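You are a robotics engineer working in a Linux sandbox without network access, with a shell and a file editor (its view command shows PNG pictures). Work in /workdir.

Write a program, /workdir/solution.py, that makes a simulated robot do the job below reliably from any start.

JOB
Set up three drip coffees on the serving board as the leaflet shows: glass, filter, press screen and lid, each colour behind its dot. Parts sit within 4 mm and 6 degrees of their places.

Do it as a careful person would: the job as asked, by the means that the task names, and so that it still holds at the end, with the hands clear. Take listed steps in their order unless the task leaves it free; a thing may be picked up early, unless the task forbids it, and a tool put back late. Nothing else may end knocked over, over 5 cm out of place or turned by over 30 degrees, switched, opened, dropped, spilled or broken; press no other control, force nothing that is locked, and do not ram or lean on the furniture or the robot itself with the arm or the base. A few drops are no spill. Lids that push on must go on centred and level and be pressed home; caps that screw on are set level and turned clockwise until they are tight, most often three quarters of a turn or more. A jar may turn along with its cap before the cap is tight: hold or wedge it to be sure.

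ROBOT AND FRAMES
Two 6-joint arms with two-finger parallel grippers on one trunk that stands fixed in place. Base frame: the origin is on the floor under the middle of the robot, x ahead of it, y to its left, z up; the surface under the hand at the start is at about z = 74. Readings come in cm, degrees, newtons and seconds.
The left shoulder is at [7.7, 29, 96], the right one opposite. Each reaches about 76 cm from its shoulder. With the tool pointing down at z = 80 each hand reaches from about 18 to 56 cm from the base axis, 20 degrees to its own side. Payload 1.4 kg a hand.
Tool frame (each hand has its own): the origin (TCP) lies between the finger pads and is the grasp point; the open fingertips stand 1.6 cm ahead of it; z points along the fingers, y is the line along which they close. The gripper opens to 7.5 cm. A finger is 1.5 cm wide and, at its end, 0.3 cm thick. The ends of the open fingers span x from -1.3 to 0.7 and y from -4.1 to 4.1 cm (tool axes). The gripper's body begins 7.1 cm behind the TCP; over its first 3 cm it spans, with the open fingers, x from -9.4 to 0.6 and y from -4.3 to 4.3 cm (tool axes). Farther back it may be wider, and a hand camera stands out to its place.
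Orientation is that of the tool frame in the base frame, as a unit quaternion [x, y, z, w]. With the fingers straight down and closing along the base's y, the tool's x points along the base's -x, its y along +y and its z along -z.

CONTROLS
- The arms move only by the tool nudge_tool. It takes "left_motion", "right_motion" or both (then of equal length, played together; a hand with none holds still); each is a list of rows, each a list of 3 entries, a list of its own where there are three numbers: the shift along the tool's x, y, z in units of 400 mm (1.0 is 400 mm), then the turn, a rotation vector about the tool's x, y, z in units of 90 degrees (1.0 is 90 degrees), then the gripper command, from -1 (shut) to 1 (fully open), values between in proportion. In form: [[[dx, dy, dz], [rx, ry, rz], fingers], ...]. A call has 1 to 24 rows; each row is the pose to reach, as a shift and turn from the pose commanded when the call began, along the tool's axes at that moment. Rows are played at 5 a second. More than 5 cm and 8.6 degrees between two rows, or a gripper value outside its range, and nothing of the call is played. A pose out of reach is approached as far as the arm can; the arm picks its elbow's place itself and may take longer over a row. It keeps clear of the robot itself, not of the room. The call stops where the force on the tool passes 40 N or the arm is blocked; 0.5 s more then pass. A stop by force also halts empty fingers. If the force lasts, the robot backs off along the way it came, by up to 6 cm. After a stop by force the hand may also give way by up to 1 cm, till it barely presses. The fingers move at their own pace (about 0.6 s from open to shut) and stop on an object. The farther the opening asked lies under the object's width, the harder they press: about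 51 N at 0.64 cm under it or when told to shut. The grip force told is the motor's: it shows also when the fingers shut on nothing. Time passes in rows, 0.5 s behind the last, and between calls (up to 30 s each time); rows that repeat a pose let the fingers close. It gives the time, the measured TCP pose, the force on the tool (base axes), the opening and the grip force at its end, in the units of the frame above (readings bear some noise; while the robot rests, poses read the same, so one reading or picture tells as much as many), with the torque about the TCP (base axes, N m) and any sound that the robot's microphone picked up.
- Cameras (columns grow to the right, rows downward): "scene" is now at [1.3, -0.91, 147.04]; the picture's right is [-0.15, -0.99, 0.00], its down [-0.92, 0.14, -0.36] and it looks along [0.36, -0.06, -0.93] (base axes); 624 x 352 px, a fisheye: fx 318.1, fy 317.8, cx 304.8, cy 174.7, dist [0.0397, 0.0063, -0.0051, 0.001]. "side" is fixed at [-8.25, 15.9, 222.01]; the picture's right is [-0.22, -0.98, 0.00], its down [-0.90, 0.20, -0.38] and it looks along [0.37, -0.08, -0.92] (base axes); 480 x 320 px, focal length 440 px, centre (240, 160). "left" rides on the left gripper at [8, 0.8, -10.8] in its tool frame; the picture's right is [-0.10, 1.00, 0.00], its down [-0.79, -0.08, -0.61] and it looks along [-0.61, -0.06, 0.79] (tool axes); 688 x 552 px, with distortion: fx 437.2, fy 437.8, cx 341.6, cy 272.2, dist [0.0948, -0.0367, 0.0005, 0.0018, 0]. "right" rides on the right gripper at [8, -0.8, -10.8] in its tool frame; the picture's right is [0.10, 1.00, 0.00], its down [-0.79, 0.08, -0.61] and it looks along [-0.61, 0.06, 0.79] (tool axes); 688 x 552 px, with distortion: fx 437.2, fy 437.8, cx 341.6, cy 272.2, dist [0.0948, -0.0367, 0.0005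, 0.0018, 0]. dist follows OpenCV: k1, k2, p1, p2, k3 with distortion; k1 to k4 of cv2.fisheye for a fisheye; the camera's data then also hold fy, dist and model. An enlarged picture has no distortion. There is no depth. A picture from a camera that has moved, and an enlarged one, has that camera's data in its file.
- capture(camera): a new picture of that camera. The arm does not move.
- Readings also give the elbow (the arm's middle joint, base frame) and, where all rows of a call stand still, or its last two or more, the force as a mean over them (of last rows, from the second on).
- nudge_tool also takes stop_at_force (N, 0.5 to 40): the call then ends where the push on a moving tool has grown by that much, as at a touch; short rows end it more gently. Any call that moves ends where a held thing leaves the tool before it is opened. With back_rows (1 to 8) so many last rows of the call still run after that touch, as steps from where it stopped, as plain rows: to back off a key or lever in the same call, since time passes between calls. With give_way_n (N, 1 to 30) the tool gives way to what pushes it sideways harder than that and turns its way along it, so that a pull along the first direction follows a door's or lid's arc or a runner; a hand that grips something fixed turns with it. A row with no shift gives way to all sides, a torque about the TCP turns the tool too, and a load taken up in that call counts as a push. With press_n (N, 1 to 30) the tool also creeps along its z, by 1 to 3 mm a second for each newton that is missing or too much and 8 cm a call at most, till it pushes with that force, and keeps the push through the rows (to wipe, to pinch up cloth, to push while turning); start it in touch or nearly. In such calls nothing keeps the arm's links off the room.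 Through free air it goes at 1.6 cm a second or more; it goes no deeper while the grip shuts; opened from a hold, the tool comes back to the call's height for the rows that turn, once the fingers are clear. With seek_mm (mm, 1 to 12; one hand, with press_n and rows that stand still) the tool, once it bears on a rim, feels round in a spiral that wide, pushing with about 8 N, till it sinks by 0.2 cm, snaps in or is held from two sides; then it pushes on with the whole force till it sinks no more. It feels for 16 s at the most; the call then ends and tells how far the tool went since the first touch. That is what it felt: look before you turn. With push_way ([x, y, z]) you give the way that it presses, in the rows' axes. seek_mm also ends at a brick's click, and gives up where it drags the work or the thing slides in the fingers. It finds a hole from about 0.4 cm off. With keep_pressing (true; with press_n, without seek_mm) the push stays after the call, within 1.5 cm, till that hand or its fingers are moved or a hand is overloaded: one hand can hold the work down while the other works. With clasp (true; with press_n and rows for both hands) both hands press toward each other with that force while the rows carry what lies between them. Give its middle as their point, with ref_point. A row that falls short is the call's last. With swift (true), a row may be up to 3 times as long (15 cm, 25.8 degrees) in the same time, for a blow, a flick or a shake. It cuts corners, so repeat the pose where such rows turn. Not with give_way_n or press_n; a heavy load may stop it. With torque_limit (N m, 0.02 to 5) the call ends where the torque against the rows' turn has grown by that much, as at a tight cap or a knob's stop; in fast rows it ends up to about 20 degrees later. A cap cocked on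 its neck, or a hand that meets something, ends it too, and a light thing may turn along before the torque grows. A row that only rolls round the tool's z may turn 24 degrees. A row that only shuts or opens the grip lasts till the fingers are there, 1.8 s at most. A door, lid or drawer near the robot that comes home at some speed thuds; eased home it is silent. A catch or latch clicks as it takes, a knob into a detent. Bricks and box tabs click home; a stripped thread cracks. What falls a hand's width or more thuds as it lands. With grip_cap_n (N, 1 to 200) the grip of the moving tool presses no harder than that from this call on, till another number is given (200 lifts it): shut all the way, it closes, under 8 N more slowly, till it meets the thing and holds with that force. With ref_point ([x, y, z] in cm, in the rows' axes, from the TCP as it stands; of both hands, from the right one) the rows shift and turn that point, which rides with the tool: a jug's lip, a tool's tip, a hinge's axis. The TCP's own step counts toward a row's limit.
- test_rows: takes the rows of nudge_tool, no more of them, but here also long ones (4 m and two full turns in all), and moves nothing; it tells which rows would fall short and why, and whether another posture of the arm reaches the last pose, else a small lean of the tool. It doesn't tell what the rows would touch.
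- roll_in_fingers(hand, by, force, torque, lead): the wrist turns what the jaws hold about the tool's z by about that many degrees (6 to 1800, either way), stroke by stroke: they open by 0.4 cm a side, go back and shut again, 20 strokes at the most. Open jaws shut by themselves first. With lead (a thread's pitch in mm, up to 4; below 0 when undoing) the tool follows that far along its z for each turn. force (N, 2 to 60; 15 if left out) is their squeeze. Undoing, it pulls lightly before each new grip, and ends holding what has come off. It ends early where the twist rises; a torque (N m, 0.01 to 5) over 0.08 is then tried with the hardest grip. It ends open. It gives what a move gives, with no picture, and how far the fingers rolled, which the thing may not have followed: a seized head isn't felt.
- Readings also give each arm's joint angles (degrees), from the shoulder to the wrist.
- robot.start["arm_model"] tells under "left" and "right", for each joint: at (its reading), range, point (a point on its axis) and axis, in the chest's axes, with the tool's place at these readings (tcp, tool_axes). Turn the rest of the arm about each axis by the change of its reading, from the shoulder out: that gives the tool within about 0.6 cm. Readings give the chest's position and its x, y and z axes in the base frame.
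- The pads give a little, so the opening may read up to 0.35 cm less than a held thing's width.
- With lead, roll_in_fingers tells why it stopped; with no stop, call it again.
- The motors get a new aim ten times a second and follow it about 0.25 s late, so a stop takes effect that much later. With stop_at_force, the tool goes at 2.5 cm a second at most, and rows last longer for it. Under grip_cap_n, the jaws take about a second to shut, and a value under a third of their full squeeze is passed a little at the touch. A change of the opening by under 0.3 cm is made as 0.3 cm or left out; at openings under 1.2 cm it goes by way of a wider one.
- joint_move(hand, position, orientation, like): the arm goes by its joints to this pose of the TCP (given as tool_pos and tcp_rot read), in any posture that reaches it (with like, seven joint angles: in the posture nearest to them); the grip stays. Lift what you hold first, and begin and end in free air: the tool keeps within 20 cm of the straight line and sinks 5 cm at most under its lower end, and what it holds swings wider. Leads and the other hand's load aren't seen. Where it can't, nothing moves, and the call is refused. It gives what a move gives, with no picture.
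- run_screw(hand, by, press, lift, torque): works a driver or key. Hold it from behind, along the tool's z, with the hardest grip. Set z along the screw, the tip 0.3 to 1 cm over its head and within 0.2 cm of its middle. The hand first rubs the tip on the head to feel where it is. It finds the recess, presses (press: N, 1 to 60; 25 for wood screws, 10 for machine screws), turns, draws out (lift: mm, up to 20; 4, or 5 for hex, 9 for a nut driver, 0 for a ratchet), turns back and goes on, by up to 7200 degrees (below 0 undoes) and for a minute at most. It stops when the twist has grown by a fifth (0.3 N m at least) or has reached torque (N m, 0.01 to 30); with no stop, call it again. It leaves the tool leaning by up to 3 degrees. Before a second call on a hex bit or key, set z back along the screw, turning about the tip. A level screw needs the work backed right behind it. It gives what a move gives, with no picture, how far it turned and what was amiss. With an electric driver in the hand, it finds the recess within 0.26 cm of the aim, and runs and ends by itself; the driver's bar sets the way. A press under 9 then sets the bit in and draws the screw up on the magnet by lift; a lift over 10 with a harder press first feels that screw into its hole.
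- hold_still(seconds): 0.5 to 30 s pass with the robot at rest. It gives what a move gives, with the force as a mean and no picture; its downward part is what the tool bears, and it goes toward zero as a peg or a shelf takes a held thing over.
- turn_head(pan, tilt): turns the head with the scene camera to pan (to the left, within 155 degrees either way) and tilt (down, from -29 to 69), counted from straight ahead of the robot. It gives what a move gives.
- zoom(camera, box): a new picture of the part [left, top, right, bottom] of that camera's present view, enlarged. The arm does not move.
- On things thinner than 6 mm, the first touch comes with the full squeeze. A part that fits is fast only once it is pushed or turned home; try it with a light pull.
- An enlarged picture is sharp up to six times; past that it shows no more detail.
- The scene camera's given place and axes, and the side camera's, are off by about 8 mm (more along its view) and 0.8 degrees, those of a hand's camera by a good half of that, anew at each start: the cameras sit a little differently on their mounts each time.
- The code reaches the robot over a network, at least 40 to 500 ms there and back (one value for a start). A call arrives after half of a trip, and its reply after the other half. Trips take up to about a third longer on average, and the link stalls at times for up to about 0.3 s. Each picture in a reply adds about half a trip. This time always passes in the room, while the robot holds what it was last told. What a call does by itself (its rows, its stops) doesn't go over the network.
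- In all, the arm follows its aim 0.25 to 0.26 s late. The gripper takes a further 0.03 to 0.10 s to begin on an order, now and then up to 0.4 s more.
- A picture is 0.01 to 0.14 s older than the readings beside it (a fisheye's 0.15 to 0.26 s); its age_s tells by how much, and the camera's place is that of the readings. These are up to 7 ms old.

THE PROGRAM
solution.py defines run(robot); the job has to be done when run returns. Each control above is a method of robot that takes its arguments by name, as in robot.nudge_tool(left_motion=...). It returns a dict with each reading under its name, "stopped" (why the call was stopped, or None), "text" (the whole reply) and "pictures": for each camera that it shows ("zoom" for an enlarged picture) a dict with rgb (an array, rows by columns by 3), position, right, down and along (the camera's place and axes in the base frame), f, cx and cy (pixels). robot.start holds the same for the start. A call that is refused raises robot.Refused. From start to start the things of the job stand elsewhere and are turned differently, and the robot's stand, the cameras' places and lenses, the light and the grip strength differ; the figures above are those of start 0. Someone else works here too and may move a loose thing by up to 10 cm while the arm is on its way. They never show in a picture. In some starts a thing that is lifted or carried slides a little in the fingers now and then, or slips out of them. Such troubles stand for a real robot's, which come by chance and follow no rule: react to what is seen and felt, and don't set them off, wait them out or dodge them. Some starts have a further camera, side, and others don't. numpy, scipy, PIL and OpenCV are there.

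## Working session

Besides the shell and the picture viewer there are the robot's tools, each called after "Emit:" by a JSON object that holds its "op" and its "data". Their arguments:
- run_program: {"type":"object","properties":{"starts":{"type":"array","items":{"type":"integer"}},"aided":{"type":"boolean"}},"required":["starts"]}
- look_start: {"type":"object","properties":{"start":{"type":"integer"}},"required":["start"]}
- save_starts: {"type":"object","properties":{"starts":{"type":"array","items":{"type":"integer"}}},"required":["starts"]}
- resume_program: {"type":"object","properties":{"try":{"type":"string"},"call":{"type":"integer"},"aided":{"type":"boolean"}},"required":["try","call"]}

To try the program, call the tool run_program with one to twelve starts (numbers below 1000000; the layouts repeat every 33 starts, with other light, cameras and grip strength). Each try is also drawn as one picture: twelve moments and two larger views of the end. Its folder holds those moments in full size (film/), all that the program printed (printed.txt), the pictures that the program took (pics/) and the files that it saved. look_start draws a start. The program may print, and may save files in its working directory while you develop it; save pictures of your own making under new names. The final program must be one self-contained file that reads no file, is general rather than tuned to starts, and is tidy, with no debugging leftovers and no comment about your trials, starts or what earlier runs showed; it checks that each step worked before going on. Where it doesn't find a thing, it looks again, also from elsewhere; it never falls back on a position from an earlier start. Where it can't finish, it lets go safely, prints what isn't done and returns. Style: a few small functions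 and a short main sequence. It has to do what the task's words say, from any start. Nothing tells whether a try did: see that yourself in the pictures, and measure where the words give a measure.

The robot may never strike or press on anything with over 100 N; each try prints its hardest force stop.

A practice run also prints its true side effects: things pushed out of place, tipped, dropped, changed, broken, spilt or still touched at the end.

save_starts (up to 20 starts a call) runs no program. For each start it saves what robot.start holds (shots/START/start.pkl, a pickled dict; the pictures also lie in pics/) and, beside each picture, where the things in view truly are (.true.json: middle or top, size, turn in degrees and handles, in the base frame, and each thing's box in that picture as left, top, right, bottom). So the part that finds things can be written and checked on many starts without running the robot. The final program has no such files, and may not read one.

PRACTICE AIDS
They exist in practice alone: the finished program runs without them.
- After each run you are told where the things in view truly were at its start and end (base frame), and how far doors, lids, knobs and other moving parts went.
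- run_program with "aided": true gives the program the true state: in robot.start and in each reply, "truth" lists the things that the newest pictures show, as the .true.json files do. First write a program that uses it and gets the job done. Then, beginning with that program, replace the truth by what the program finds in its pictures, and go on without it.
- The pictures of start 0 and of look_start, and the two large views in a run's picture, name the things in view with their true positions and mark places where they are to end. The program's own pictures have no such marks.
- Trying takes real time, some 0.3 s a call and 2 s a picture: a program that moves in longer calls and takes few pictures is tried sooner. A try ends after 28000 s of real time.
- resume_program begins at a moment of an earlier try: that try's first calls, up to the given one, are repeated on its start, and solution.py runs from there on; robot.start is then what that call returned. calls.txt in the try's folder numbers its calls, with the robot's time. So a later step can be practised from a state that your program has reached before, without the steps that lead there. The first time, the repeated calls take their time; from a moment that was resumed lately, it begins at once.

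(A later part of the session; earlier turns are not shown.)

```bash
cd /workdir; cat src/30_survey.py src/40_arm.py
```

```text
# ---------------------------------------------------------------- finding things on the table

UPRIGHT, LEANING = [3, 3, 0.02, 0.1, 0.1, 0.1], [3, 3, 0.1, 4, 4, 0.1]
LEAST_SHARE = {"filter": 0.42, "glass": 0.46, "lid": 0.55, "screen": 0.42}


def slide_to(view, thing, shift):
    """The motion along the table that moves a thing's picture by so many pixels."""
    ray = thing.place + view.pose[:3, :2] @ shift / view.scale(thing.place) - view.eye
    return pose_of(view.eye + ray * (thing.place[2] - view.eye[2]) / ray[2] - thing.place)


def find_board(view, load, slack):
    """The board; load stands on it, in its frame, and slack scales its height and lean."""
    fits = []
    for x in (40, 47, 54, 61):
        guesses = []
        for y, yaw in product(range(-18, 19, 9), range(-24, 25, 3)):
            board = Thing("board", pose_of((x, y, TABLE), turn(yaw * UP)))
            score, shift = view.best_shift(board.edges(view.eye)[::6], 5 * view.scale(board.place))
            guesses.append((score, board.moved(slide_to(view, board, shift))))
        board = max(guesses, key=lambda guess: guess[0])[1]
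        match = locate(view, [board], [part.moved(board.pose) for part in load], 1.5, 3 * slack, 2 * slack,
                       spread=[3, 3, 3 * slack, 2 * slack, 2 * slack, 3])
        fits.append((match.share, board.moved(match.motion)))
    share, board = max(fits, key=lambda fit: fit[0])
    if share < 0.4:
        raise Setback("the board is not found")
    return board


def dot_colours(view, board):
    colours = [view.colour_at(apply(board.pose, ring(0.5, BOARD_TOP, 0, (DOT_X, y))[:, :3])) for _, y in RECESSES]
    if sorted(colours) != sorted(HUES):
        raise Setback("the dots cannot be told apart")
    return colours


def shown_colour(view, part):
    """The colour of a filter's wall or of a lid's top."""
    toward = bearing(apply(inv(part.pose), view.eye))
    spots = (ring(2.7, 3.0, toward=toward, span=100) if part.kind == "filter"
             else ring(2.0, 1.17, toward=toward, span=200))
    return view.colour_at(apply(part.pose, spots[:, :3]))


def seen_at(view, part, others):
    """The part as the head sees it in or near its seat, or None."""
    upright = locate(view, [part], others, 0.6, 0.0, 0.0, spread=[0.5, 0.5, 0.01, 0.05, 0.05, 0.05])
    leaning = locate(view, [part], others, 1.2, 0.0, 6.0, spread=[0.5, 0.5, 0.15, 5.0, 5.0, 0.2])
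    match = leaning if leaning.merit > upright.merit + 0.05 else upright
    seen = part.moved(match.motion)
    if part.kind in KNOBBED and not view.is_grey(apply(seen.pose, ring(0.3, seen.size[1])[:, :3])):
        return None
    fits = match.share > (0.56 if part.kind == "lid" else 0.38)
    return seen if fits and (not part.colour or shown_colour(view, seen) == part.colour) else None


def resting_poses(kind, board):
    """A grid of ways to rest: on the table, on the board or, for a flat part, leaning on the board's edge."""
    poses = [pose_of((x, y, TABLE)) for x, y in product(range(24, 84, 6), range(-66, 67, 6))]
    poses += [board.pose @ pose_of((x, y, BOARD_TOP)) for x, y in product((-4, 3), range(-15, 16, 5))]
    for out in np.array([(1, 0, 0), (-1, 0, 0), (0, 1, 0), (0, -1, 0)]) if kind in KNOBBED else []:
        along = np.cross(UP, out)
        foot = out * (abs(out[:2]) @ BOARD_HALF + 1.4) + 1.2 * UP
        poses += [board.pose @ pose_of(foot + along * far, turn(34 * along))
                  for far in steps(abs(along[:2]) @ BOARD_HALF, 5)]
    return np.array(poses)


def candidates(view, kind, poses, known):
    """Parts of a kind that may rest near these poses, with how well each fits."""
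    for pose in poses:
        part, spread = Thing(kind, pose), UPRIGHT if pose[2, 2] > 0.99 else LEANING
        score, shift = view.best_shift(view.outline([part])[::2], 3.8 * view.scale(part.place))
        if score < 0.25:
            continue
        part = part.moved(slide_to(view, part, shift))
        _, shift = view.best_shift(view.outline([part], known)[::2], 1.2 * view.scale(part.place))
        starts = [slide_to(view, part, shift + nudge) for nudge in ((0, 0), (0, 3), (0, -3))]
        match = best_match(view, [part], known, starts, spread, (3, 2, 1.5, 1.5))
        part = part.moved(match.motion)
        if kind in COLOURED:
            part.colour = shown_colour(view, part)
        steel = kind == "screen" and view.is_grey(apply(part.pose, ring(1.5, 0.3)[:, :3]))
        if (match.share > LEAST_SHARE[kind] and (part.colour or steel or kind == "glass")
                and view.shows(part.edges(view.eye)[:, :3]).mean() > 0.7):
            yield match.share, part, view


def stands_free(part, things, margin):
    """Whether a part keeps a margin from the things; a raised part has to rest on the board or its edge."""
    def keeps_off(thing):
        local, least = apply(inv(thing.pose), part.place), part.size[0] + margin
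        if thing.kind != "board":
            return norm(local[:2]) - thing.size[0] > least
        past_edge = (abs(local[:2]) - BOARD_HALF).max()
        if local[2] < 0.5:
            return past_edge > least
        return 0.3 < past_edge < 2.8 if local[2] < 1.8 else past_edge < 0

    return all(map(keeps_off, things))


def find_parts(views, wanted, known):
    """Those of the wanted (kind, colour) pairs that the views show beside the known things, the board first."""
    wanted, found = list(wanted), []
    for kind in [kind for kind in LEAST_SHARE if kind in dict(wanted)]:
        poses, options = resting_poses(kind, known[0]), []
        off_centre = [abs(view.pixels(poses[:, :3, 3]) / view.free.shape[::-1] - 0.5).max(1) for view in views]
        for k, view in enumerate(views):
            options += candidates(view, kind, poses[(np.argmin(off_centre, 0) == k) & (off_centre[k] < 0.5)], known)
        for _, part, view in sorted(options, key=lambda option: -option[0]):
            if ((kind, part.colour) in wanted and stands_free(part, known + found, -1.2)
                    and len(view.outline([part], known + found)) > 0.5 * len(view.outline([part]))):
                wanted.remove((kind, part.colour))
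                found.append(part)
    return found


class Head:
    def __init__(self, robot):
        self.robot, self.mount, self.pan, self.scene = robot, np.eye(4), None, None

    def views(self, pan, aims, half):
        """Enlarged views round the aims, reaching half pixels of the plain picture to each side."""
        if pan != self.pan:
            self.robot.turn_head(pan=pan, tilt=58)
            self.pan, self.scene = pan, self.robot.capture(camera="scene")["pictures"]["scene"]
        scene = self.scene
        middles = View(scene, camera_pose(scene) @ self.mount).pixels(aims)
        views = []
        for x, y in np.clip(middles, half, np.subtract(scene["rgb"].shape[1::-1], half)).tolist():
            picture = self.robot.zoom(camera="scene", box=[x - half, y - half, x + half, y + half])["pictures"]["zoom"]
            views.append(View(picture, camera_pose(picture) @ self.mount))
        return views

    def level(self, views, board):
        """Correct the camera's pose so that the board lies flat on the table; gives the board."""
        fix = about(views[0].eye, turn(np.degrees(np.cross(board.pose[:3, 2], UP))))
        fix = pose_of(UP * (TABLE - apply(fix, board.place)[2])) @ fix
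        self.mount = self.mount @ inv(views[0].pose) @ fix @ views[0].pose
        for view in views:
            view.pose = fix @ view.pose
        return board.moved(fix)


# ---------------------------------------------------------------- an arm with its camera

FULL_STRETCH = 51.35


def tool_axes(heading, tilt):
    """Fingers pointing down, then tilted forward along a heading; they close level."""
    return Rotation.from_euler("ZY", [heading, 180 - tilt], degrees=True).as_matrix()


def between(start, goal, share):
    return about(start[:3, 3], turn(share * spin_of(goal @ inv(start))), share * (goal - start)[:3, 3]) @ start


def apart(a, b):
    """Distance and angle between two poses."""
    return norm((a - b)[:3, 3]), norm(spin_of(inv(a) @ b))


def steps_along(corners, pace, swing):
    """Poses on the straight lines through the corners, at most pace cm and swing degrees apart."""
    poses = []
    for start, goal in zip(corners, corners[1:]):
        count = int(max(np.divide(apart(start, goal), (pace, swing))) + 0.99)
        poses += [between(start, goal, (k + 1) / count) for k in range(count)]
    return poses or corners[-1:]


def shifted(pose, shift):
    return pose_of(shift) @ pose


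class Arm:
    """Poses are where the tool truly is: the motors' reading plus the error that the camera saw."""

    def __init__(self, robot, name):
        self.robot, self.name = robot, name
        self.side = 1 if name == "left" else -1
        self.shoulder = np.array([6.0, 30.0 * self.side, 96.0])
        self.rest = pose_of((22, 48 * self.side, 98), tool_axes(40 * self.side, 10))
        self.ready = pose_of((44, 22 * self.side, 94), tool_axes(-12 * self.side, 27))
        self.error = np.eye(4)
        self.opening = 7.5
        self.held = self.source = None
        self.note(robot.start)
        self.mount = self.given_mount = None

    def note(self, reply):
        axes = Rotation.from_quat(reply[self.name + "_tcp_rot"]).as_matrix()
        self.reading = pose_of(reply[self.name + "_tool_pos"], axes)
        self.gap = reply[self.name + "_finger_gap"]

    @property
    def pose(self):
        return about(self.reading[:3, 3], self.error[:3, :3], self.error[:3, 3]) @ self.reading

    def correct(self, motion):
        """Take in that fixed things appeared moved by this motion, if the arm can be that far off."""
        true = inv(motion) @ self.pose
        distance, angle = apart(true, self.reading)
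        if distance < 3.2 and angle < 12:
            self.error = pose_of((true - self.reading)[:3, 3], true[:3, :3] @ self.reading[:3, :3].T)
        return distance < 3.2 and angle < 12

    def look(self):
        picture = self.robot.capture(camera=self.name)["pictures"][self.name]
        self.reading = camera_pose(picture) @ inv(self.given_mount)
        view = View(picture, self.pose @ self.mount)
        for outline in finger_outlines(self.gap):
            corners = np.vstack([outline, outline[0] - 2 * UP, outline[-1] + (-4, 0, -4)])
            hull = cv2.convexHull(view.pixels(apply(self.pose, corners)).astype(np.int32))
            cv2.fillPoly(view.free, [hull], 0)
            cv2.polylines(view.free, [hull], True, 0, 9)
        view.free[int(view.pixels(apply(self.pose, (0.7, 0, -6.0)))[1]):] = 0
        return view

    def calibrate(self):
        """Find how the camera sits on the gripper from the outline of the open fingers."""
        self.set_fingers(7.5)
        picture = self.robot.capture(camera=self.name)["pictures"][self.name]
        self.mount = self.given_mount = inv(self.reading) @ camera_pose(picture)
        view, fingers = View(picture, self.mount), Thing("fingers", np.eye(4))
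        match = locate(view, [fingers], reach=1.6, depth=1.2, lean=0, spread=[0.7] * 6)
        if match.share > 0.35:
            self.mount = inv(match.motion) @ self.mount

    def as_read(self, pose):
        return pose_of(pose[:3, 3] - self.error[:3, 3], self.error[:3, :3].T @ pose[:3, :3])

    def stretch(self, pose):
        """Distance from the shoulder to the wrist's first joint."""
        pose = self.as_read(pose)
        wrist = apply(pose, (-4.4, 0, -16.67))
        out = unit((wrist - self.shoulder) * (1, 1, 0))
        along = unit(out * (pose[:3, 2] @ out) + UP * pose[2, 2])
        return norm(wrist - 7.38 * along - self.shoulder - 2 * out)

    def within_reach(self, pose):
        """The pose, drawn toward the shoulder as far as the arm's length asks."""
        for _ in range(3):
            excess = max(self.stretch(pose) - FULL_STRETCH, 0)
            pose = shifted(pose, excess * unit((self.shoulder - pose[:3, 3]) * (1, 1, 0)))
        return pose

    def rows(self, poses):
        moves = [inv(self.reading) @ self.as_read(self.within_reach(pose)) for pose in poses]
        return {self.name + "_motion": [[(move[:3, 3] / 40).tolist(), (spin_of(move) / 90).tolist(),
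                                         self.opening / 3.75 - 1] for move in moves]}

    def reaches(self, first, second):
        return "fall short" not in self.robot.test_rows(**self.rows([self.ready, first, self.ready, second]))["text"]

    def move(self, *goals, pace=4.0):
        """Go along straight lines through the goals, at pace cm a row, easing out at the end."""
        poses = [self.pose] + steps_along([self.pose, *goals], pace, 7)
        poses[-1:] = [between(poses[-2], poses[-1], 0.7), poses[-1]]
        for first in range(1, len(poses), 24):
            part = poses[first:first + 24]
            reply = self.robot.nudge_tool(**self.rows(part))
            self.note(reply)
            if reply["stopped"] or apart(self.pose, self.within_reach(part[-1]))[0] > 0.9 and first + 24 < len(poses):
                raise Setback(f"the {self.name} arm did not get there ({reply['stopped'] or 'out of reach'})")

    def settle(self, goal, tolerance):
        """Make up for what the joints' friction leaves undone; the height counts half."""
        for _ in range(6):
            if norm((goal - self.pose)[:3, 3] * (1, 1, 0.5)) > tolerance:
                self.move(goal, pace=0.6)

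    def set_fingers(self, opening, **options):
        self.opening = opening
        self.note(self.robot.nudge_tool(**self.rows([self.pose] * 5), **options))
```

```bash
cd /workdir; cat src/50_plan.py src/60_hands.py
```

```text
# ---------------------------------------------------------------- planning

# Heights of the grasp over the part's foot, the gap read there, the openings with and without room to spare,
# the foot's height over the foot of what bears the part, and how far the part dips into that.
Grip = namedtuple("Grip", "height highest width wide narrow seat dip")
GRIPS = {"glass": Grip(5.0, 6.5, 5.5, 7.5, 7.5, 1.2, 1.0),
         "filter": Grip(2.9, 5.2, 5.4, 7.5, 7.5, 6.9, 0.6),
         "screen": Grip(2.85, 2.9, 1.3, 4.5, 2.1, COFFEE, 3.4),
         "lid": Grip(2.5, 2.8, 1.4, 4.5, 3.6, 5.2, 0.6)}
PAD, CAMERA = np.array([-0.15, 0.0, 0.9]), np.array([8.7, 0.0, -11.7])
LEAFLET_CLEAR, CAMERA_CLEAR = 59.0, 2.2
Plan = namedtuple("Plan", "cost arm part grasp goal release")


def hand_balls(opening):
    """The gripper, its camera and the wrist as rows of centre and radius, in the tool frame."""
    balls = [(*point, 0.2) for outline in finger_outlines(opening) for point in outline]
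    balls += [(x, y, z, 1.2) for x in (-8.5, -4.5, -0.4) for y in (-5, -2.5, 0, 2.5, 5) for z in (-8, -11)]
    return np.array(balls + [(*CAMERA, 2.6), (4.5, 0, -12.0, 2.2), (-4.4, 0, -15, 4.5), (-4.4, 0, -21, 4.5)])


def clearance(balls, pose, obstacles):
    """The least room between the balls, carried to a pose, and the things that stand about."""
    points, room = apply(pose, balls[:, :3]), np.inf
    for thing in obstacles:
        local = apply(inv(thing.pose), points)
        if thing.kind == "board":
            aside, over = (abs(local[:, :2]) - BOARD_HALF).max(1), local[:, 2] - BOARD_TOP
        else:
            radii, heights = np.transpose(SHAPES[thing.kind].hull)
            widest = np.interp(local[:, 2] - balls[:, 3] - 0.5, heights, np.maximum.accumulate(radii[::-1])[::-1])
            aside, over = np.hypot(*local[:, :2].T) - widest, local[:, 2] - heights[-1]
        room = min(room, (np.hypot(np.maximum(aside, 0), np.maximum(over, 0)) - balls[:, 3]).min())
    return room


def best_hold(arm, part, height, tilt, lift, obstacles):
    """Cost and tool pose of the best way to have the pads round a part, with reach left to lift."""
    middle, lean = apply(part.pose, height * UP), turn(lean_between(np.eye(4), part.pose))
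    radial, balls, best = bearing(middle - arm.shoulder), hand_balls(GRIPS[part.kind].narrow), (np.inf, None)
    for swing in sorted(steps(84, 12), key=abs):
        if abs(swing) / 12 > best[0]:
            break
        axes = lean @ tool_axes(radial + swing, tilt)
        pose = pose_of(middle - axes @ PAD, axes)
        stretch = arm.stretch(shifted(pose, lift * UP))
        if stretch < FULL_STRETCH and apply(pose, CAMERA)[2] > TABLE + CAMERA_CLEAR - 0.2:
            room = clearance(balls, pose, obstacles)
            cost = abs(swing) / 12 + 4 * max(2.5 - room, 0) ** 2 + 1.5 * max(stretch - 48.5, 0) ** 2
            if room > 0.3 and cost < best[0]:
                best = cost, pose
    return best


def beside(place, things):
    """The things other than the parts stacked at a place."""
    return [thing for thing in things if thing.kind == "board" or norm((thing.place - place)[:2]) > 2]


def plans_for(arm, part, goal, things):
    """The ways in which an arm can bring a part to a goal, holding it at one tilt to its axis.

    Over the board the tilt stays small enough for the hand camera to see the seat.
    """
    grip, others = GRIPS[part.kind], beside(part.place, things)
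    for tilt in range(15, 43 if goal[2, 3] > TABLE + 0.5 else 67, 3):
        camera_drop = (tool_axes(0, tilt) @ (PAD - CAMERA))[2]
        height = max(grip.height, camera_drop + CAMERA_CLEAR)
        if height > grip.highest:
            return
        taking, grasp = best_hold(arm, part, height, tilt, 0.5, others)
        if grasp is not None:
            giving, release = best_hold(arm, replace(part, pose=goal), height, tilt, grip.dip + 1.5,
                                        beside(goal[:3, 3], others))
            if release is not None:
                yield Plan(taking + giving + ((tilt - 27) / 8) ** 2, arm, part, grasp, goal, release)


def drawn_in(arm, pose):
    """The pose, drawn toward the shoulder till it is well in front of the leaflet."""
    out = (pose[:3, 3] - arm.shoulder) * (1, 1, 0)
    return shifted(pose, -out * max(pose[0, 3] - LEAFLET_CLEAR, 0) / max(out[0], 1))


def route(arm, goal, obstacles, lowest=0.0):
    """Waypoints to a goal, or over it, that keep off the shoulder and the leaflet and clear the obstacles."""
    balls, start = hand_balls(max(arm.gap, arm.opening)), arm.pose
    if arm.held:
        rim = ring(arm.held.size[0] - 0.2, -0.6)[::8, :3]
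        balls = np.vstack([balls, np.c_[apply(arm.held.pose, rim), np.full(len(rim), 0.2)]])
    corners = [start, drawn_in(arm, start), drawn_in(arm, goal), goal]
    nearest = min(33, *(norm((pose[:3, 3] - arm.shoulder)[:2]) for pose in (start, goal)))
    path, heights = [], []
    for pose in [start] + steps_along(corners, 2.5, 6):
        out = (pose[:3, 3] - arm.shoulder) * (1, 1, 0)
        path.append(shifted(pose, unit(out) * max(nearest - norm(out), 0) - pose[2, 3] * UP))
        height = max(pose[2, 3], lowest)
        while height < 104 and clearance(balls, arm.within_reach(shifted(path[-1], height * UP)), obstacles) < 2.2:
            height += 0.7
        heights.append(height)
    index = np.arange(len(path))
    slopes = 2.0 * np.maximum(abs(index[:, None] - index) - 1, 0)
    return [shifted(pose, height * UP) for pose, height in zip(path, (heights - slopes).max(1))]


# ---------------------------------------------------------------- taking and placing

SQUEEZE, PLAY = 22, 0.35


def backward(pose):
    return unit(pose[:3, 0] * (1, 1, 0))


def misfit(part, seat):
    """How far a part is beside its seat, how far over it, and by how much it leans."""
    offset = apply(inv(seat), part.place)
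    return norm(offset[:2]), offset[2], norm(lean_between(part.pose, seat))


def is_seated(part, seat):
    """Whether a part has sunk into its seat, whose walls then keep it within 0.25 cm of the middle."""
    aside, over, lean = misfit(part, seat)
    return aside < 0.8 and -0.8 < over < min(GRIPS[part.kind].dip - 0.27, 0.7) and lean < 4.5


def sight(arm, view, things, others, reach):
    """Find things of known place in a view, and correct the arm's pose by them."""
    others = [thing for thing in others if thing not in things] + ([arm.held.moved(arm.pose)] if arm.held else [])
    match = locate(view, things, others, reach, min(reach, 2.0), min(2 * reach, 6.0))
    if match.share < 0.35 or not arm.correct(match.motion):
        raise Setback(f"the {things[0].kind} is not where it was")
    view.pose = inv(match.motion) @ view.pose


def holds(arm):
    return arm.held is not None and abs(arm.gap - GRIPS[arm.held.kind].width) < 0.6


def watch_hold(arm, others=(), doubts=(1.0, 3.0)):
    """Take a picture and measure in it how the held part lies in the fingers.

    The search widens by the doubts, in cm, and a wider one has to fit clearly better.
    """
    if not holds(arm):
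        raise Setback(f"the {arm.held.kind} is not in the fingers")
    view = arm.look()
    pose, view.pose = view.pose, arm.mount
    others, match = [thing.moved(inv(arm.pose)) for thing in others], Match(np.eye(4), 0.0, 0.0)
    for doubt in doubts:
        if match.share < 0.52:
            wider = locate(view, [arm.held], others, doubt, 0.6 * doubt, 6 * doubt,
                           spread=[doubt / 2, 0.1, doubt / 2, 1.5, 6 * doubt, 1.5])
            match = wider if wider.merit > match.merit + 0.05 else match
    if match.share > 0.33:
        arm.held = arm.held.moved(match.motion)
    elif not others:
        raise Setback(f"the {arm.held.kind} cannot be made out in the fingers")
    view.pose = pose
    return view


def rise(arm, height):
    arm.move(shifted(arm.pose, height * UP), pace=1.5)


def take(arm, part, grasp, things):
    """Grasp a part, on the table or on a stack, and lift it."""
    usual_error, grip = arm.error, GRIPS[part.kind]
    column = [thing for thing in things[::-1] if thing not in beside(part.place, things)]
    above = part.place[2] + part.size[1] + 4.3 - grasp[2, 3]
    room = clearance(hand_balls(grip.wide), grasp, [thing for thing in things if thing is not part])
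    arm.opening = grip.wide if room > 1 else grip.narrow
    arm.move(*route(arm, shifted(grasp, above * UP + 3 * backward(grasp)), things))
    view = arm.look()
    sight(arm, view, column, things, 3.5)
    if part.colour and shown_colour(view, part) != part.colour:
        raise Setback(f"the {part.kind} has another colour")
    above = max(above - 2.5, (arm.pose - grasp)[2, 3] - 1)
    arm.move(shifted(grasp, above * UP), shifted(grasp, 1.2 * UP), pace=1.5)
    sight(arm, arm.look(), column, things, 0.6)
    arm.settle(grasp, 0.18)
    if apart(arm.pose, grasp)[0] > 0.6:
        raise Setback(f"the fingers did not get round the {part.kind}")
    arm.set_fingers(0, grip_cap_n=SQUEEZE)
    _, _, axis, foot = (inv(arm.pose) @ part.pose)[:3].T
    arm.held = replace(part, pose=pose_of(foot * (1, 0, 1), turn((0, bearing(axis[[2, 0]]), 0))))
    arm.source = part.pose, grasp, arm.error
    if not holds(arm):
        raise Setback(f"the fingers missed the {part.kind}")
    rise(arm, max(3, grip.dip + 1))
    arm.error = usual_error


def carrying_pose(arm, release, seat, height):
    """The tool pose, near the planned one, that has the held part square over its seat."""
    part = arm.held.moved(release)
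    return about(part.place, turn(lean_between(part.pose, seat)), apply(seat, height * UP) - part.place) @ release


def lower_into(arm, seat, release, base, things):
    """Line the held part up with its seat by the things of base, lower it, and tell if it got there."""
    dip, reach = GRIPS[arm.held.kind].dip, 3.5
    for _ in range(5):
        sight(arm, watch_hold(arm), base, things, reach)
        goal, reach = carrying_pose(arm, release, seat, dip + 1.0), 0.6
        distance, angle = apart(arm.pose, goal)
        if distance < 0.4 and angle < 2:
            break
        arm.move(goal, pace=1.5)
    else:
        raise Setback(f"the {arm.held.kind} cannot be lined up")
    arm.settle(carrying_pose(arm, release, seat, dip + 0.3), 0.13)
    arm.settle(carrying_pose(arm, release, seat, 0.08), 0.25)
    sight(arm, watch_hold(arm, base, (0.1, 1.0)), base, things, 0.3)
    part = arm.held.moved(arm.pose)
    if is_seated(part, shifted(seat, 0.15 * UP)) and misfit(part, seat)[0] < PLAY:
        arm.settle(carrying_pose(arm, release, seat, 0.08), 0.1)
    return is_seated(arm.held.moved(arm.pose), seat)


def let_go(arm):
    """Open the fingers and draw them clear; gives the part as it was left."""
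    part, arm.held = arm.held.moved(arm.pose), None
    arm.set_fingers(GRIPS[part.kind].narrow)
    rise(arm, 4.5)
    return part


def put(arm, seat, release, base, things):
    """Set the held part into its seat; gives the part as the hand camera then sees it."""
    hover = GRIPS[arm.held.kind].dip + 3.5
    arm.move(*route(arm, shifted(carrying_pose(arm, release, seat, hover), 2 * backward(release)), things))
    for _ in range(3):
        if lower_into(arm, seat, release, base, things):
            break
        rise(arm, hover - 1)
    else:
        raise Setback(f"the {arm.held.kind} does not go into its place")
    part = let_go(arm)
    arm.move(shifted(arm.pose, 4 * backward(arm.pose)), pace=1.5)
    view = arm.look()
    sight(arm, view, base, things + [part], 1.0)
    return part.moved(locate(view, [part], things, 0.6, 0.5, 3.0).motion)


def put_back(arm, things):
    """Return the held part to where it was taken from."""
    rise(arm, 4)
    usual_error, (place, grasp, arm.error) = arm.error, arm.source
    arm.move(*route(arm, carrying_pose(arm, grasp, place, 4), things))
    with suppress(Setback):
        watch_hold(arm)
    arm.move(*[carrying_pose(arm, grasp, place, height) for height in (2, 0.1)], pace=0.8)
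    let_go(arm)
    arm.error = usual_error
```

```bash
cd /workdir; cat src/70_job.py; cat dev/debug.py; cat dev/drop.py; cat build.sh
```

```text
# ---------------------------------------------------------------- the job

ROUNDS, EASY = 30, 13
OFF_AXIS = {"glass": 0.38, "filter": 0.33, "screen": 0.42, "lid": 0.38}
RELAY_SPOTS = [pose_of((34, y, TABLE)) for y in (0, 7, -7, 14, -14)]


def toward(start, goal, limit):
    """An upright pose like start, shifted along the table toward the goal by limit cm at most."""
    way = (goal - start)[:3, 3] * (1, 1, 0)
    return shifted(start, unit(way) * min(norm(way), limit))


class Bench:
    """What is known of the table: the board, the stack in each recess, and the loose parts."""

    def __init__(self, robot):
        self.head = Head(robot)
        self.arms = [Arm(robot, "left"), Arm(robot, "right")]
        self.board, self.colours, self.stacks, self.loose = None, [], [[], [], []], []
        self.misses, self.chance = 0, np.random.default_rng(0)

    @property
    def placed(self):
        return [part for stack in self.stacks for part in stack]

    @property
    def things(self):
        return [self.board] + self.placed + self.loose if self.board else []

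    def wanted(self):
        return [(kind, colour if kind in COLOURED else "")
                for colour, stack in zip(self.colours, self.stacks) for kind in ORDER[len(stack):]]

    def open_stations(self, kind):
        return [station for station, stack in enumerate(self.stacks) if len(stack) == ORDER.index(kind)]

    def axis(self, station):
        return self.board.pose @ pose_of((*RECESSES[station], 0))

    def next_part(self, station):
        """The part that goes on a stack, as near the recess's axis as what bears it allows."""
        stack, axis = self.stacks[station], self.axis(station)
        kind = ORDER[len(stack)]
        under = toward(stack[:2][-1].pose, axis, 0.12) if stack else axis
        return Thing(kind, shifted(under, GRIPS[kind].seat * UP), self.colours[station] if kind in COLOURED else "")

    def park(self, arms):
        for arm in arms:
            if apart(arm.pose, arm.rest)[0] > 5:
                arm.move(*route(arm, arm.rest, self.things, lowest=94))

    def make_way(self, worker):
        self.park([arm for arm in self.arms if arm is not worker])

    def clear_hands(self):
        """Put back what is held, and draw both hands off the table."""
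        for arm in self.arms:
            if holds(arm):
                put_back(arm, self.things)
            elif arm.opening == 0:
                arm.held = None
                arm.set_fingers(min(arm.gap + 1.0, 7.5))
        self.park(self.arms)
        for arm in self.arms:
            if arm.mount is None:
                arm.calibrate()

    def read_board(self, views):
        if self.board is None:
            board = self.head.level(views, find_board(views[0], [], 1.0))
            self.colours = dot_colours(views[0], board)
        else:
            board = find_board(views[0], [part.moved(inv(self.board.pose)) for part in self.placed], 0.02)
            self.stacks = [[part.moved(board.pose @ inv(self.board.pose)) for part in stack] for stack in self.stacks]
        self.board = board

    def read_stack(self, view, station):
        """Take a station's stack to be what the head sees; gives its top part if that is out of place."""
        stack = self.stacks[station]
        around = [thing for thing in [self.board] + self.placed if thing not in stack]
        while len(stack) < len(ORDER):
            stack.append(self.next_part(station))
        glass, cup, screen, lid = seen = [seen_at(view, part, around + stack[:k]) for k, part in enumerate(stack)]
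        del stack[4 if lid else 3 if cup and screen else 2 if cup else 1 if glass else 0:]
        if not stack:
            return []
        top, seat = seen[len(stack) - 1], stack.pop().pose
        if not is_seated(top, seat) or misfit(top, self.axis(station))[0] > OFF_AXIS[top.kind]:
            return [top]
        stack.append(replace(top, pose=toward(seat, top.pose, 1.0)))
        return []

    def survey(self):
        views = self.head.views((0, 14, -14)[self.misses // 2 % 3], [(50, y, 76) for y in (0, 38, -38)], 105)
        self.read_board(views)
        self.loose = [part for station in range(3) for part in self.read_stack(views[0], station)]
        self.loose += find_parts(views, self.missing(), self.things)

    def missing(self):
        wanted = self.wanted()
        for part in self.loose:
            wanted.remove((part.kind, part.colour))
        return wanted

    def plans(self, part, goal):
        return [plan for arm in self.arms for plan in plans_for(arm, part, goal, self.things)]

    def options(self, kind):
        """Plans with their stations: easy ones first, then hard ones and those by way of a relay spot.

        Far stations come before near ones. After misses chance has a say, so that other plans get a turn.
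        """
        def ranked(options):
            return [option[1:] for option in sorted(options, key=lambda option: option[0]
                                                    + self.chance.uniform(0, 2 * max(self.misses - 1, 0)))]

        jobs = [(part, self.next_part(station).pose, station)
                for station in self.open_stations(kind)
                for part in self.loose if part.kind == kind and part.colour in ("", self.colours[station])]
        direct = [(plan.cost - 1.3 * abs(goal[1, 3] - 50 * np.sign(part.place[1] - self.board.place[1])), plan, station)
                  for part, goal, station in jobs for plan in self.plans(part, goal)]
        yield from ranked(option for option in direct if option[1].cost < EASY)
        hard = [(plan.cost, plan, station) for _, plan, station in direct if plan.cost >= EASY]
        for (part, goal, _), spot in product(jobs, RELAY_SPOTS):
            resting = replace(part, pose=spot)
            if stands_free(resting, self.things, 2.0):
                onward = min([plan.cost for plan in self.plans(resting, goal)], default=np.inf)
                hard += [(plan.cost + onward + 3, plan, None) for plan in self.plans(part, spot) if onward < EASY]
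        yield from ranked(hard)

    def search(self, arm, kind):
        """Look for parts of a kind anew with a hand camera, from where it sees along the board's far side."""
        self.make_way(arm)
        lookout = pose_of(self.board.place + (4, 19 * arm.side, 22), tool_axes(0, 22) @ turn(75 * arm.side * UP))
        arm.opening = 7.5
        arm.move(*route(arm, arm.within_reach(lookout), self.things))
        view = arm.look()
        sight(arm, view, self.placed + [self.board], self.loose, 3.5)
        doubted = [part for part in self.loose if part.kind == kind]
        self.loose = [part for part in self.loose if part not in doubted]
        self.loose += find_parts([view], [want for want in self.missing() if want[0] == kind], self.things)
        for part in doubted:
            if (kind, part.colour) in self.missing() and stands_free(part, self.loose, -1.2):
                self.loose.append(part)

    def choose(self, kind):
        """A plan that an arm can play; where there is none, or after misses, the hands look round first."""
        for looker in [self.arms[self.misses % 2] if self.misses > 2 else None] + self.arms[::-1]:
            if looker:
                self.search(looker, kind)
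            for plan, station in islice(self.options(kind), 40):
                self.make_way(plan.arm)
                if plan.arm.reaches(plan.grasp, plan.release):
                    return plan, station
        raise Setback(f"no {kind} is found within reach")

    def work(self):
        """Bring the parts of the first kind that is wanted to their places, or one to a relay spot."""
        kind = ORDER[min(len(stack) for stack in self.stacks)]
        while self.open_stations(kind):
            plan, station = self.choose(kind)
            take(plan.arm, plan.part, plan.grasp, self.things)
            self.loose.remove(plan.part)
            base = ([] if station is None else self.stacks[station][:2][::-1]) + [self.board]
            part = put(plan.arm, plan.goal, plan.release, base, self.things)
            if station is None:
                self.loose.append(part)
                self.misses += 1
                return
            if not is_seated(part, plan.goal):
                raise Setback(f"the {kind} does not look seated")
            self.stacks[station].append(replace(part, pose=plan.goal))
            self.misses = 0


def run(robot):
    bench = Bench(robot)
    for _ in range(ROUNDS):
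        try:
            bench.clear_hands()
            bench.survey()
            if not bench.wanted():
                return
            bench.work()
        except (Setback, robot.Refused) as setback:
            print(f"Looking again: {setback}.")
            bench.misses += 1
            if bench.misses > 6:
                break
    with suppress(Setback, robot.Refused):
        bench.clear_hands()
    print("Not done:", ", ".join(f"{colour} {kind}".strip() for kind, colour in bench.wanted()) or "all of it")


# ======== development wrapper
import pickle,traceback,time,sys
np.set_printoptions(precision=2,suppress=True,linewidth=200)
LOG=[];FITS=[];OUT=[];PICS=[];ARMS=[]
def say(*a): OUT.append(' '.join(str(x) for x in a))
def rv(m): return Rotation.from_matrix(m[:3,:3]).as_rotvec(degrees=True)
class Proxy:
    def __init__(s,r): s.r=r;s.start=r.start;s.Refused=r.Refused;s.n=0
    def __getattr__(s,name):
        def f(**k):
            r=getattr(s.r,name)(**k);s.n+=1
            e={a:b for a,b in r.items() if a not in('pictures','arm_model')};e.update(n=s.n,name=name,args=k);LOG.append(e)
            for c,p in r.get('pictures',{}).items():
                p['id']=len(PICS);p['call']=s.n;PICS.append(dict(p,rgb=cv2.imencode('.jpg',p['rgb'],[1,97,cv2.IMWRITE_JPEG_SAMPLING_FACTOR,cv2.IMWRITE_JPEG_SAMPLING_FACTOR_444])[1]))
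            if name=='nudge_tool':
                h='left' if 'left_motion' in k else 'right'
                say(f"{s.n:3d} t{r['t']:.0f} {h[0]} rows {len(k[h+'_motion'])}",np.array(r[h+'_tool_pos']),'F',np.array(r[h+'_ft_force']),'gap',r[h+'_finger_gap'],r[h+'_finger_force'],r['stopped'] or '','SHORT' if 'out of reach' in r['text'] else '',r.get('sound') or r.get('sounds') or '')
            return r
        return f
_locate=locate
def locate(view,things,others=(),*a,**k):
    m=_locate(view,things,others,*a,**k)
    who=sys._getframe(1).f_code.co_name
    FITS.append(dict(pic=view.picture['id'],pose=view.pose.copy(),free=np.packbits(view.free),things=[(t.kind,t.pose,t.colour) for t in things],others=[(t.kind,t.pose,t.colour) for t in others],a=a,k=k,match=tuple(m),who=who))
    say(f"      fit{len(FITS)-1} {who} {things[0].kind} share {m.share:.2f} m {m.merit:.2f}",apply(m.motion,things[0].place)-things[0].place,rv(m.motion).round(1))
    return m
_correct=Arm.correct
def correct(self,motion):
    ok=_correct(self,motion);say('        err',self.error[:3,3],rv(self.error).round(1),'' if ok else 'REJECTED');return ok
Arm.correct=correct
SIGHTS=[]
_sight=sight
def sight(arm,view,things,others,reach):
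    _sight(arm,view,things,others,reach)
    SIGHTS.append(dict(call=view.picture['call'],fit=len(FITS)-1,arm=arm.name,pose=arm.pose,who=sys._getframe(1).f_code.co_name,reach=reach,things=[(t.kind,t.pose,t.colour) for t in things],held=arm.held and (arm.held.kind,arm.pose@arm.held.pose,arm.held.colour)))
_take=take
def take(arm,part,grasp,*a):
    say('TAKE',arm.name,part.kind,part.colour,part.place,'tilt %.0f'%np.degrees(np.arccos(-grasp[2,2])),'head %.0f'%bearing(grasp[:3,2]));return _take(arm,part,grasp,*a)
_put=put
def put(arm,seat,release,*a):
    say('PUT',seat[:3,3],'head %.0f'%bearing(release[:3,2]));p=_put(arm,seat,release,*a)
    if p is not None: say('  placed',apply(inv(seat),p.place),lean_between(seat,p.pose).round(1))
    return p
_lower=lower_into
def lower_into(arm,seat,*a):
    ok=_lower(arm,seat,*a);p=arm.held.moved(arm.pose);say('  at release',apply(inv(seat),p.place),lean_between(seat,p.pose).round(1),'' if ok else 'NOT SEATED');return ok
_survey=Bench.survey
def survey(self):
    _survey(self);say('SURVEY',self.board.place,[len(x) for x in self.stacks],[apply(inv(self.axis(i)),x[-1].place)[:2] for i,x in enumerate(self.stacks) if x],'missing',self.missing(),'off-table',[(p.kind,p.place,round(misfit(p,np.eye(4))[2])) for p in self.loose if p.place[2]>74.5 or misfit(p,np.eye(4))[2]>3])
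Bench.survey=survey
_print=print
def print(*a): say('PRINT',*a);_print(*a)
_run=run
def run(robot):
    t0=time.process_time();P=Proxy(robot)
    try: _run(P)
    except Exception: say(traceback.format_exc());_print(traceback.format_exc()[-400:])
    _print('calls',P.n,'pics',len(PICS),'cpu %.0f'%(time.process_time()-t0))
    pickle.dump(dict(log=LOG,fits=FITS,pics=PICS,sights=SIGHTS),open('log.pkl','wb'));open('out.txt','w').write('\n'.join(OUT)+'\n')

# ---- practice: let go of knobbed parts on the way
_put2=put;DROPS=[];RNG=None
def put(arm,seat,release,base,things):
    global RNG
    if RNG is None: RNG=np.random.default_rng(int(abs(arm.robot.start['left_tool_pos'][0])*1000)+DROP_SEED)
    if arm.held.kind in KNOBBED and len(DROPS)<4 and RNG.random()<0.6:
        hover=GRIPS[arm.held.kind].dip+3.5
        poses=steps_along([arm.pose,*route(arm,shifted(carrying_pose(arm,release,seat,hover),2*backward(release)),things)],4,7)
        k=min(int(RNG.integers(2,7)),len(poses)-2);rows=arm.rows(poses[:k+2]);R=rows[arm.name+'_motion']
        for r in R[k:]: r[2]=0.0
        arm.note(arm.robot.nudge_tool(**rows));DROPS.append(k);say('PRINT DROP',arm.held.kind,k,arm.pose[:3,3])
        arm.held=None;arm.opening=3.75
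        raise Setback('dropped on purpose')
    return _put2(arm,seat,release,base,things)
DROP_SEED=1
#!/bin/sh
cd /workdir
if [ "$1" = final ]; then cat src/*.py > solution.py; else cat src/*.py dev/debug.py > solution.py; fi
python3 -c "import solution"
```

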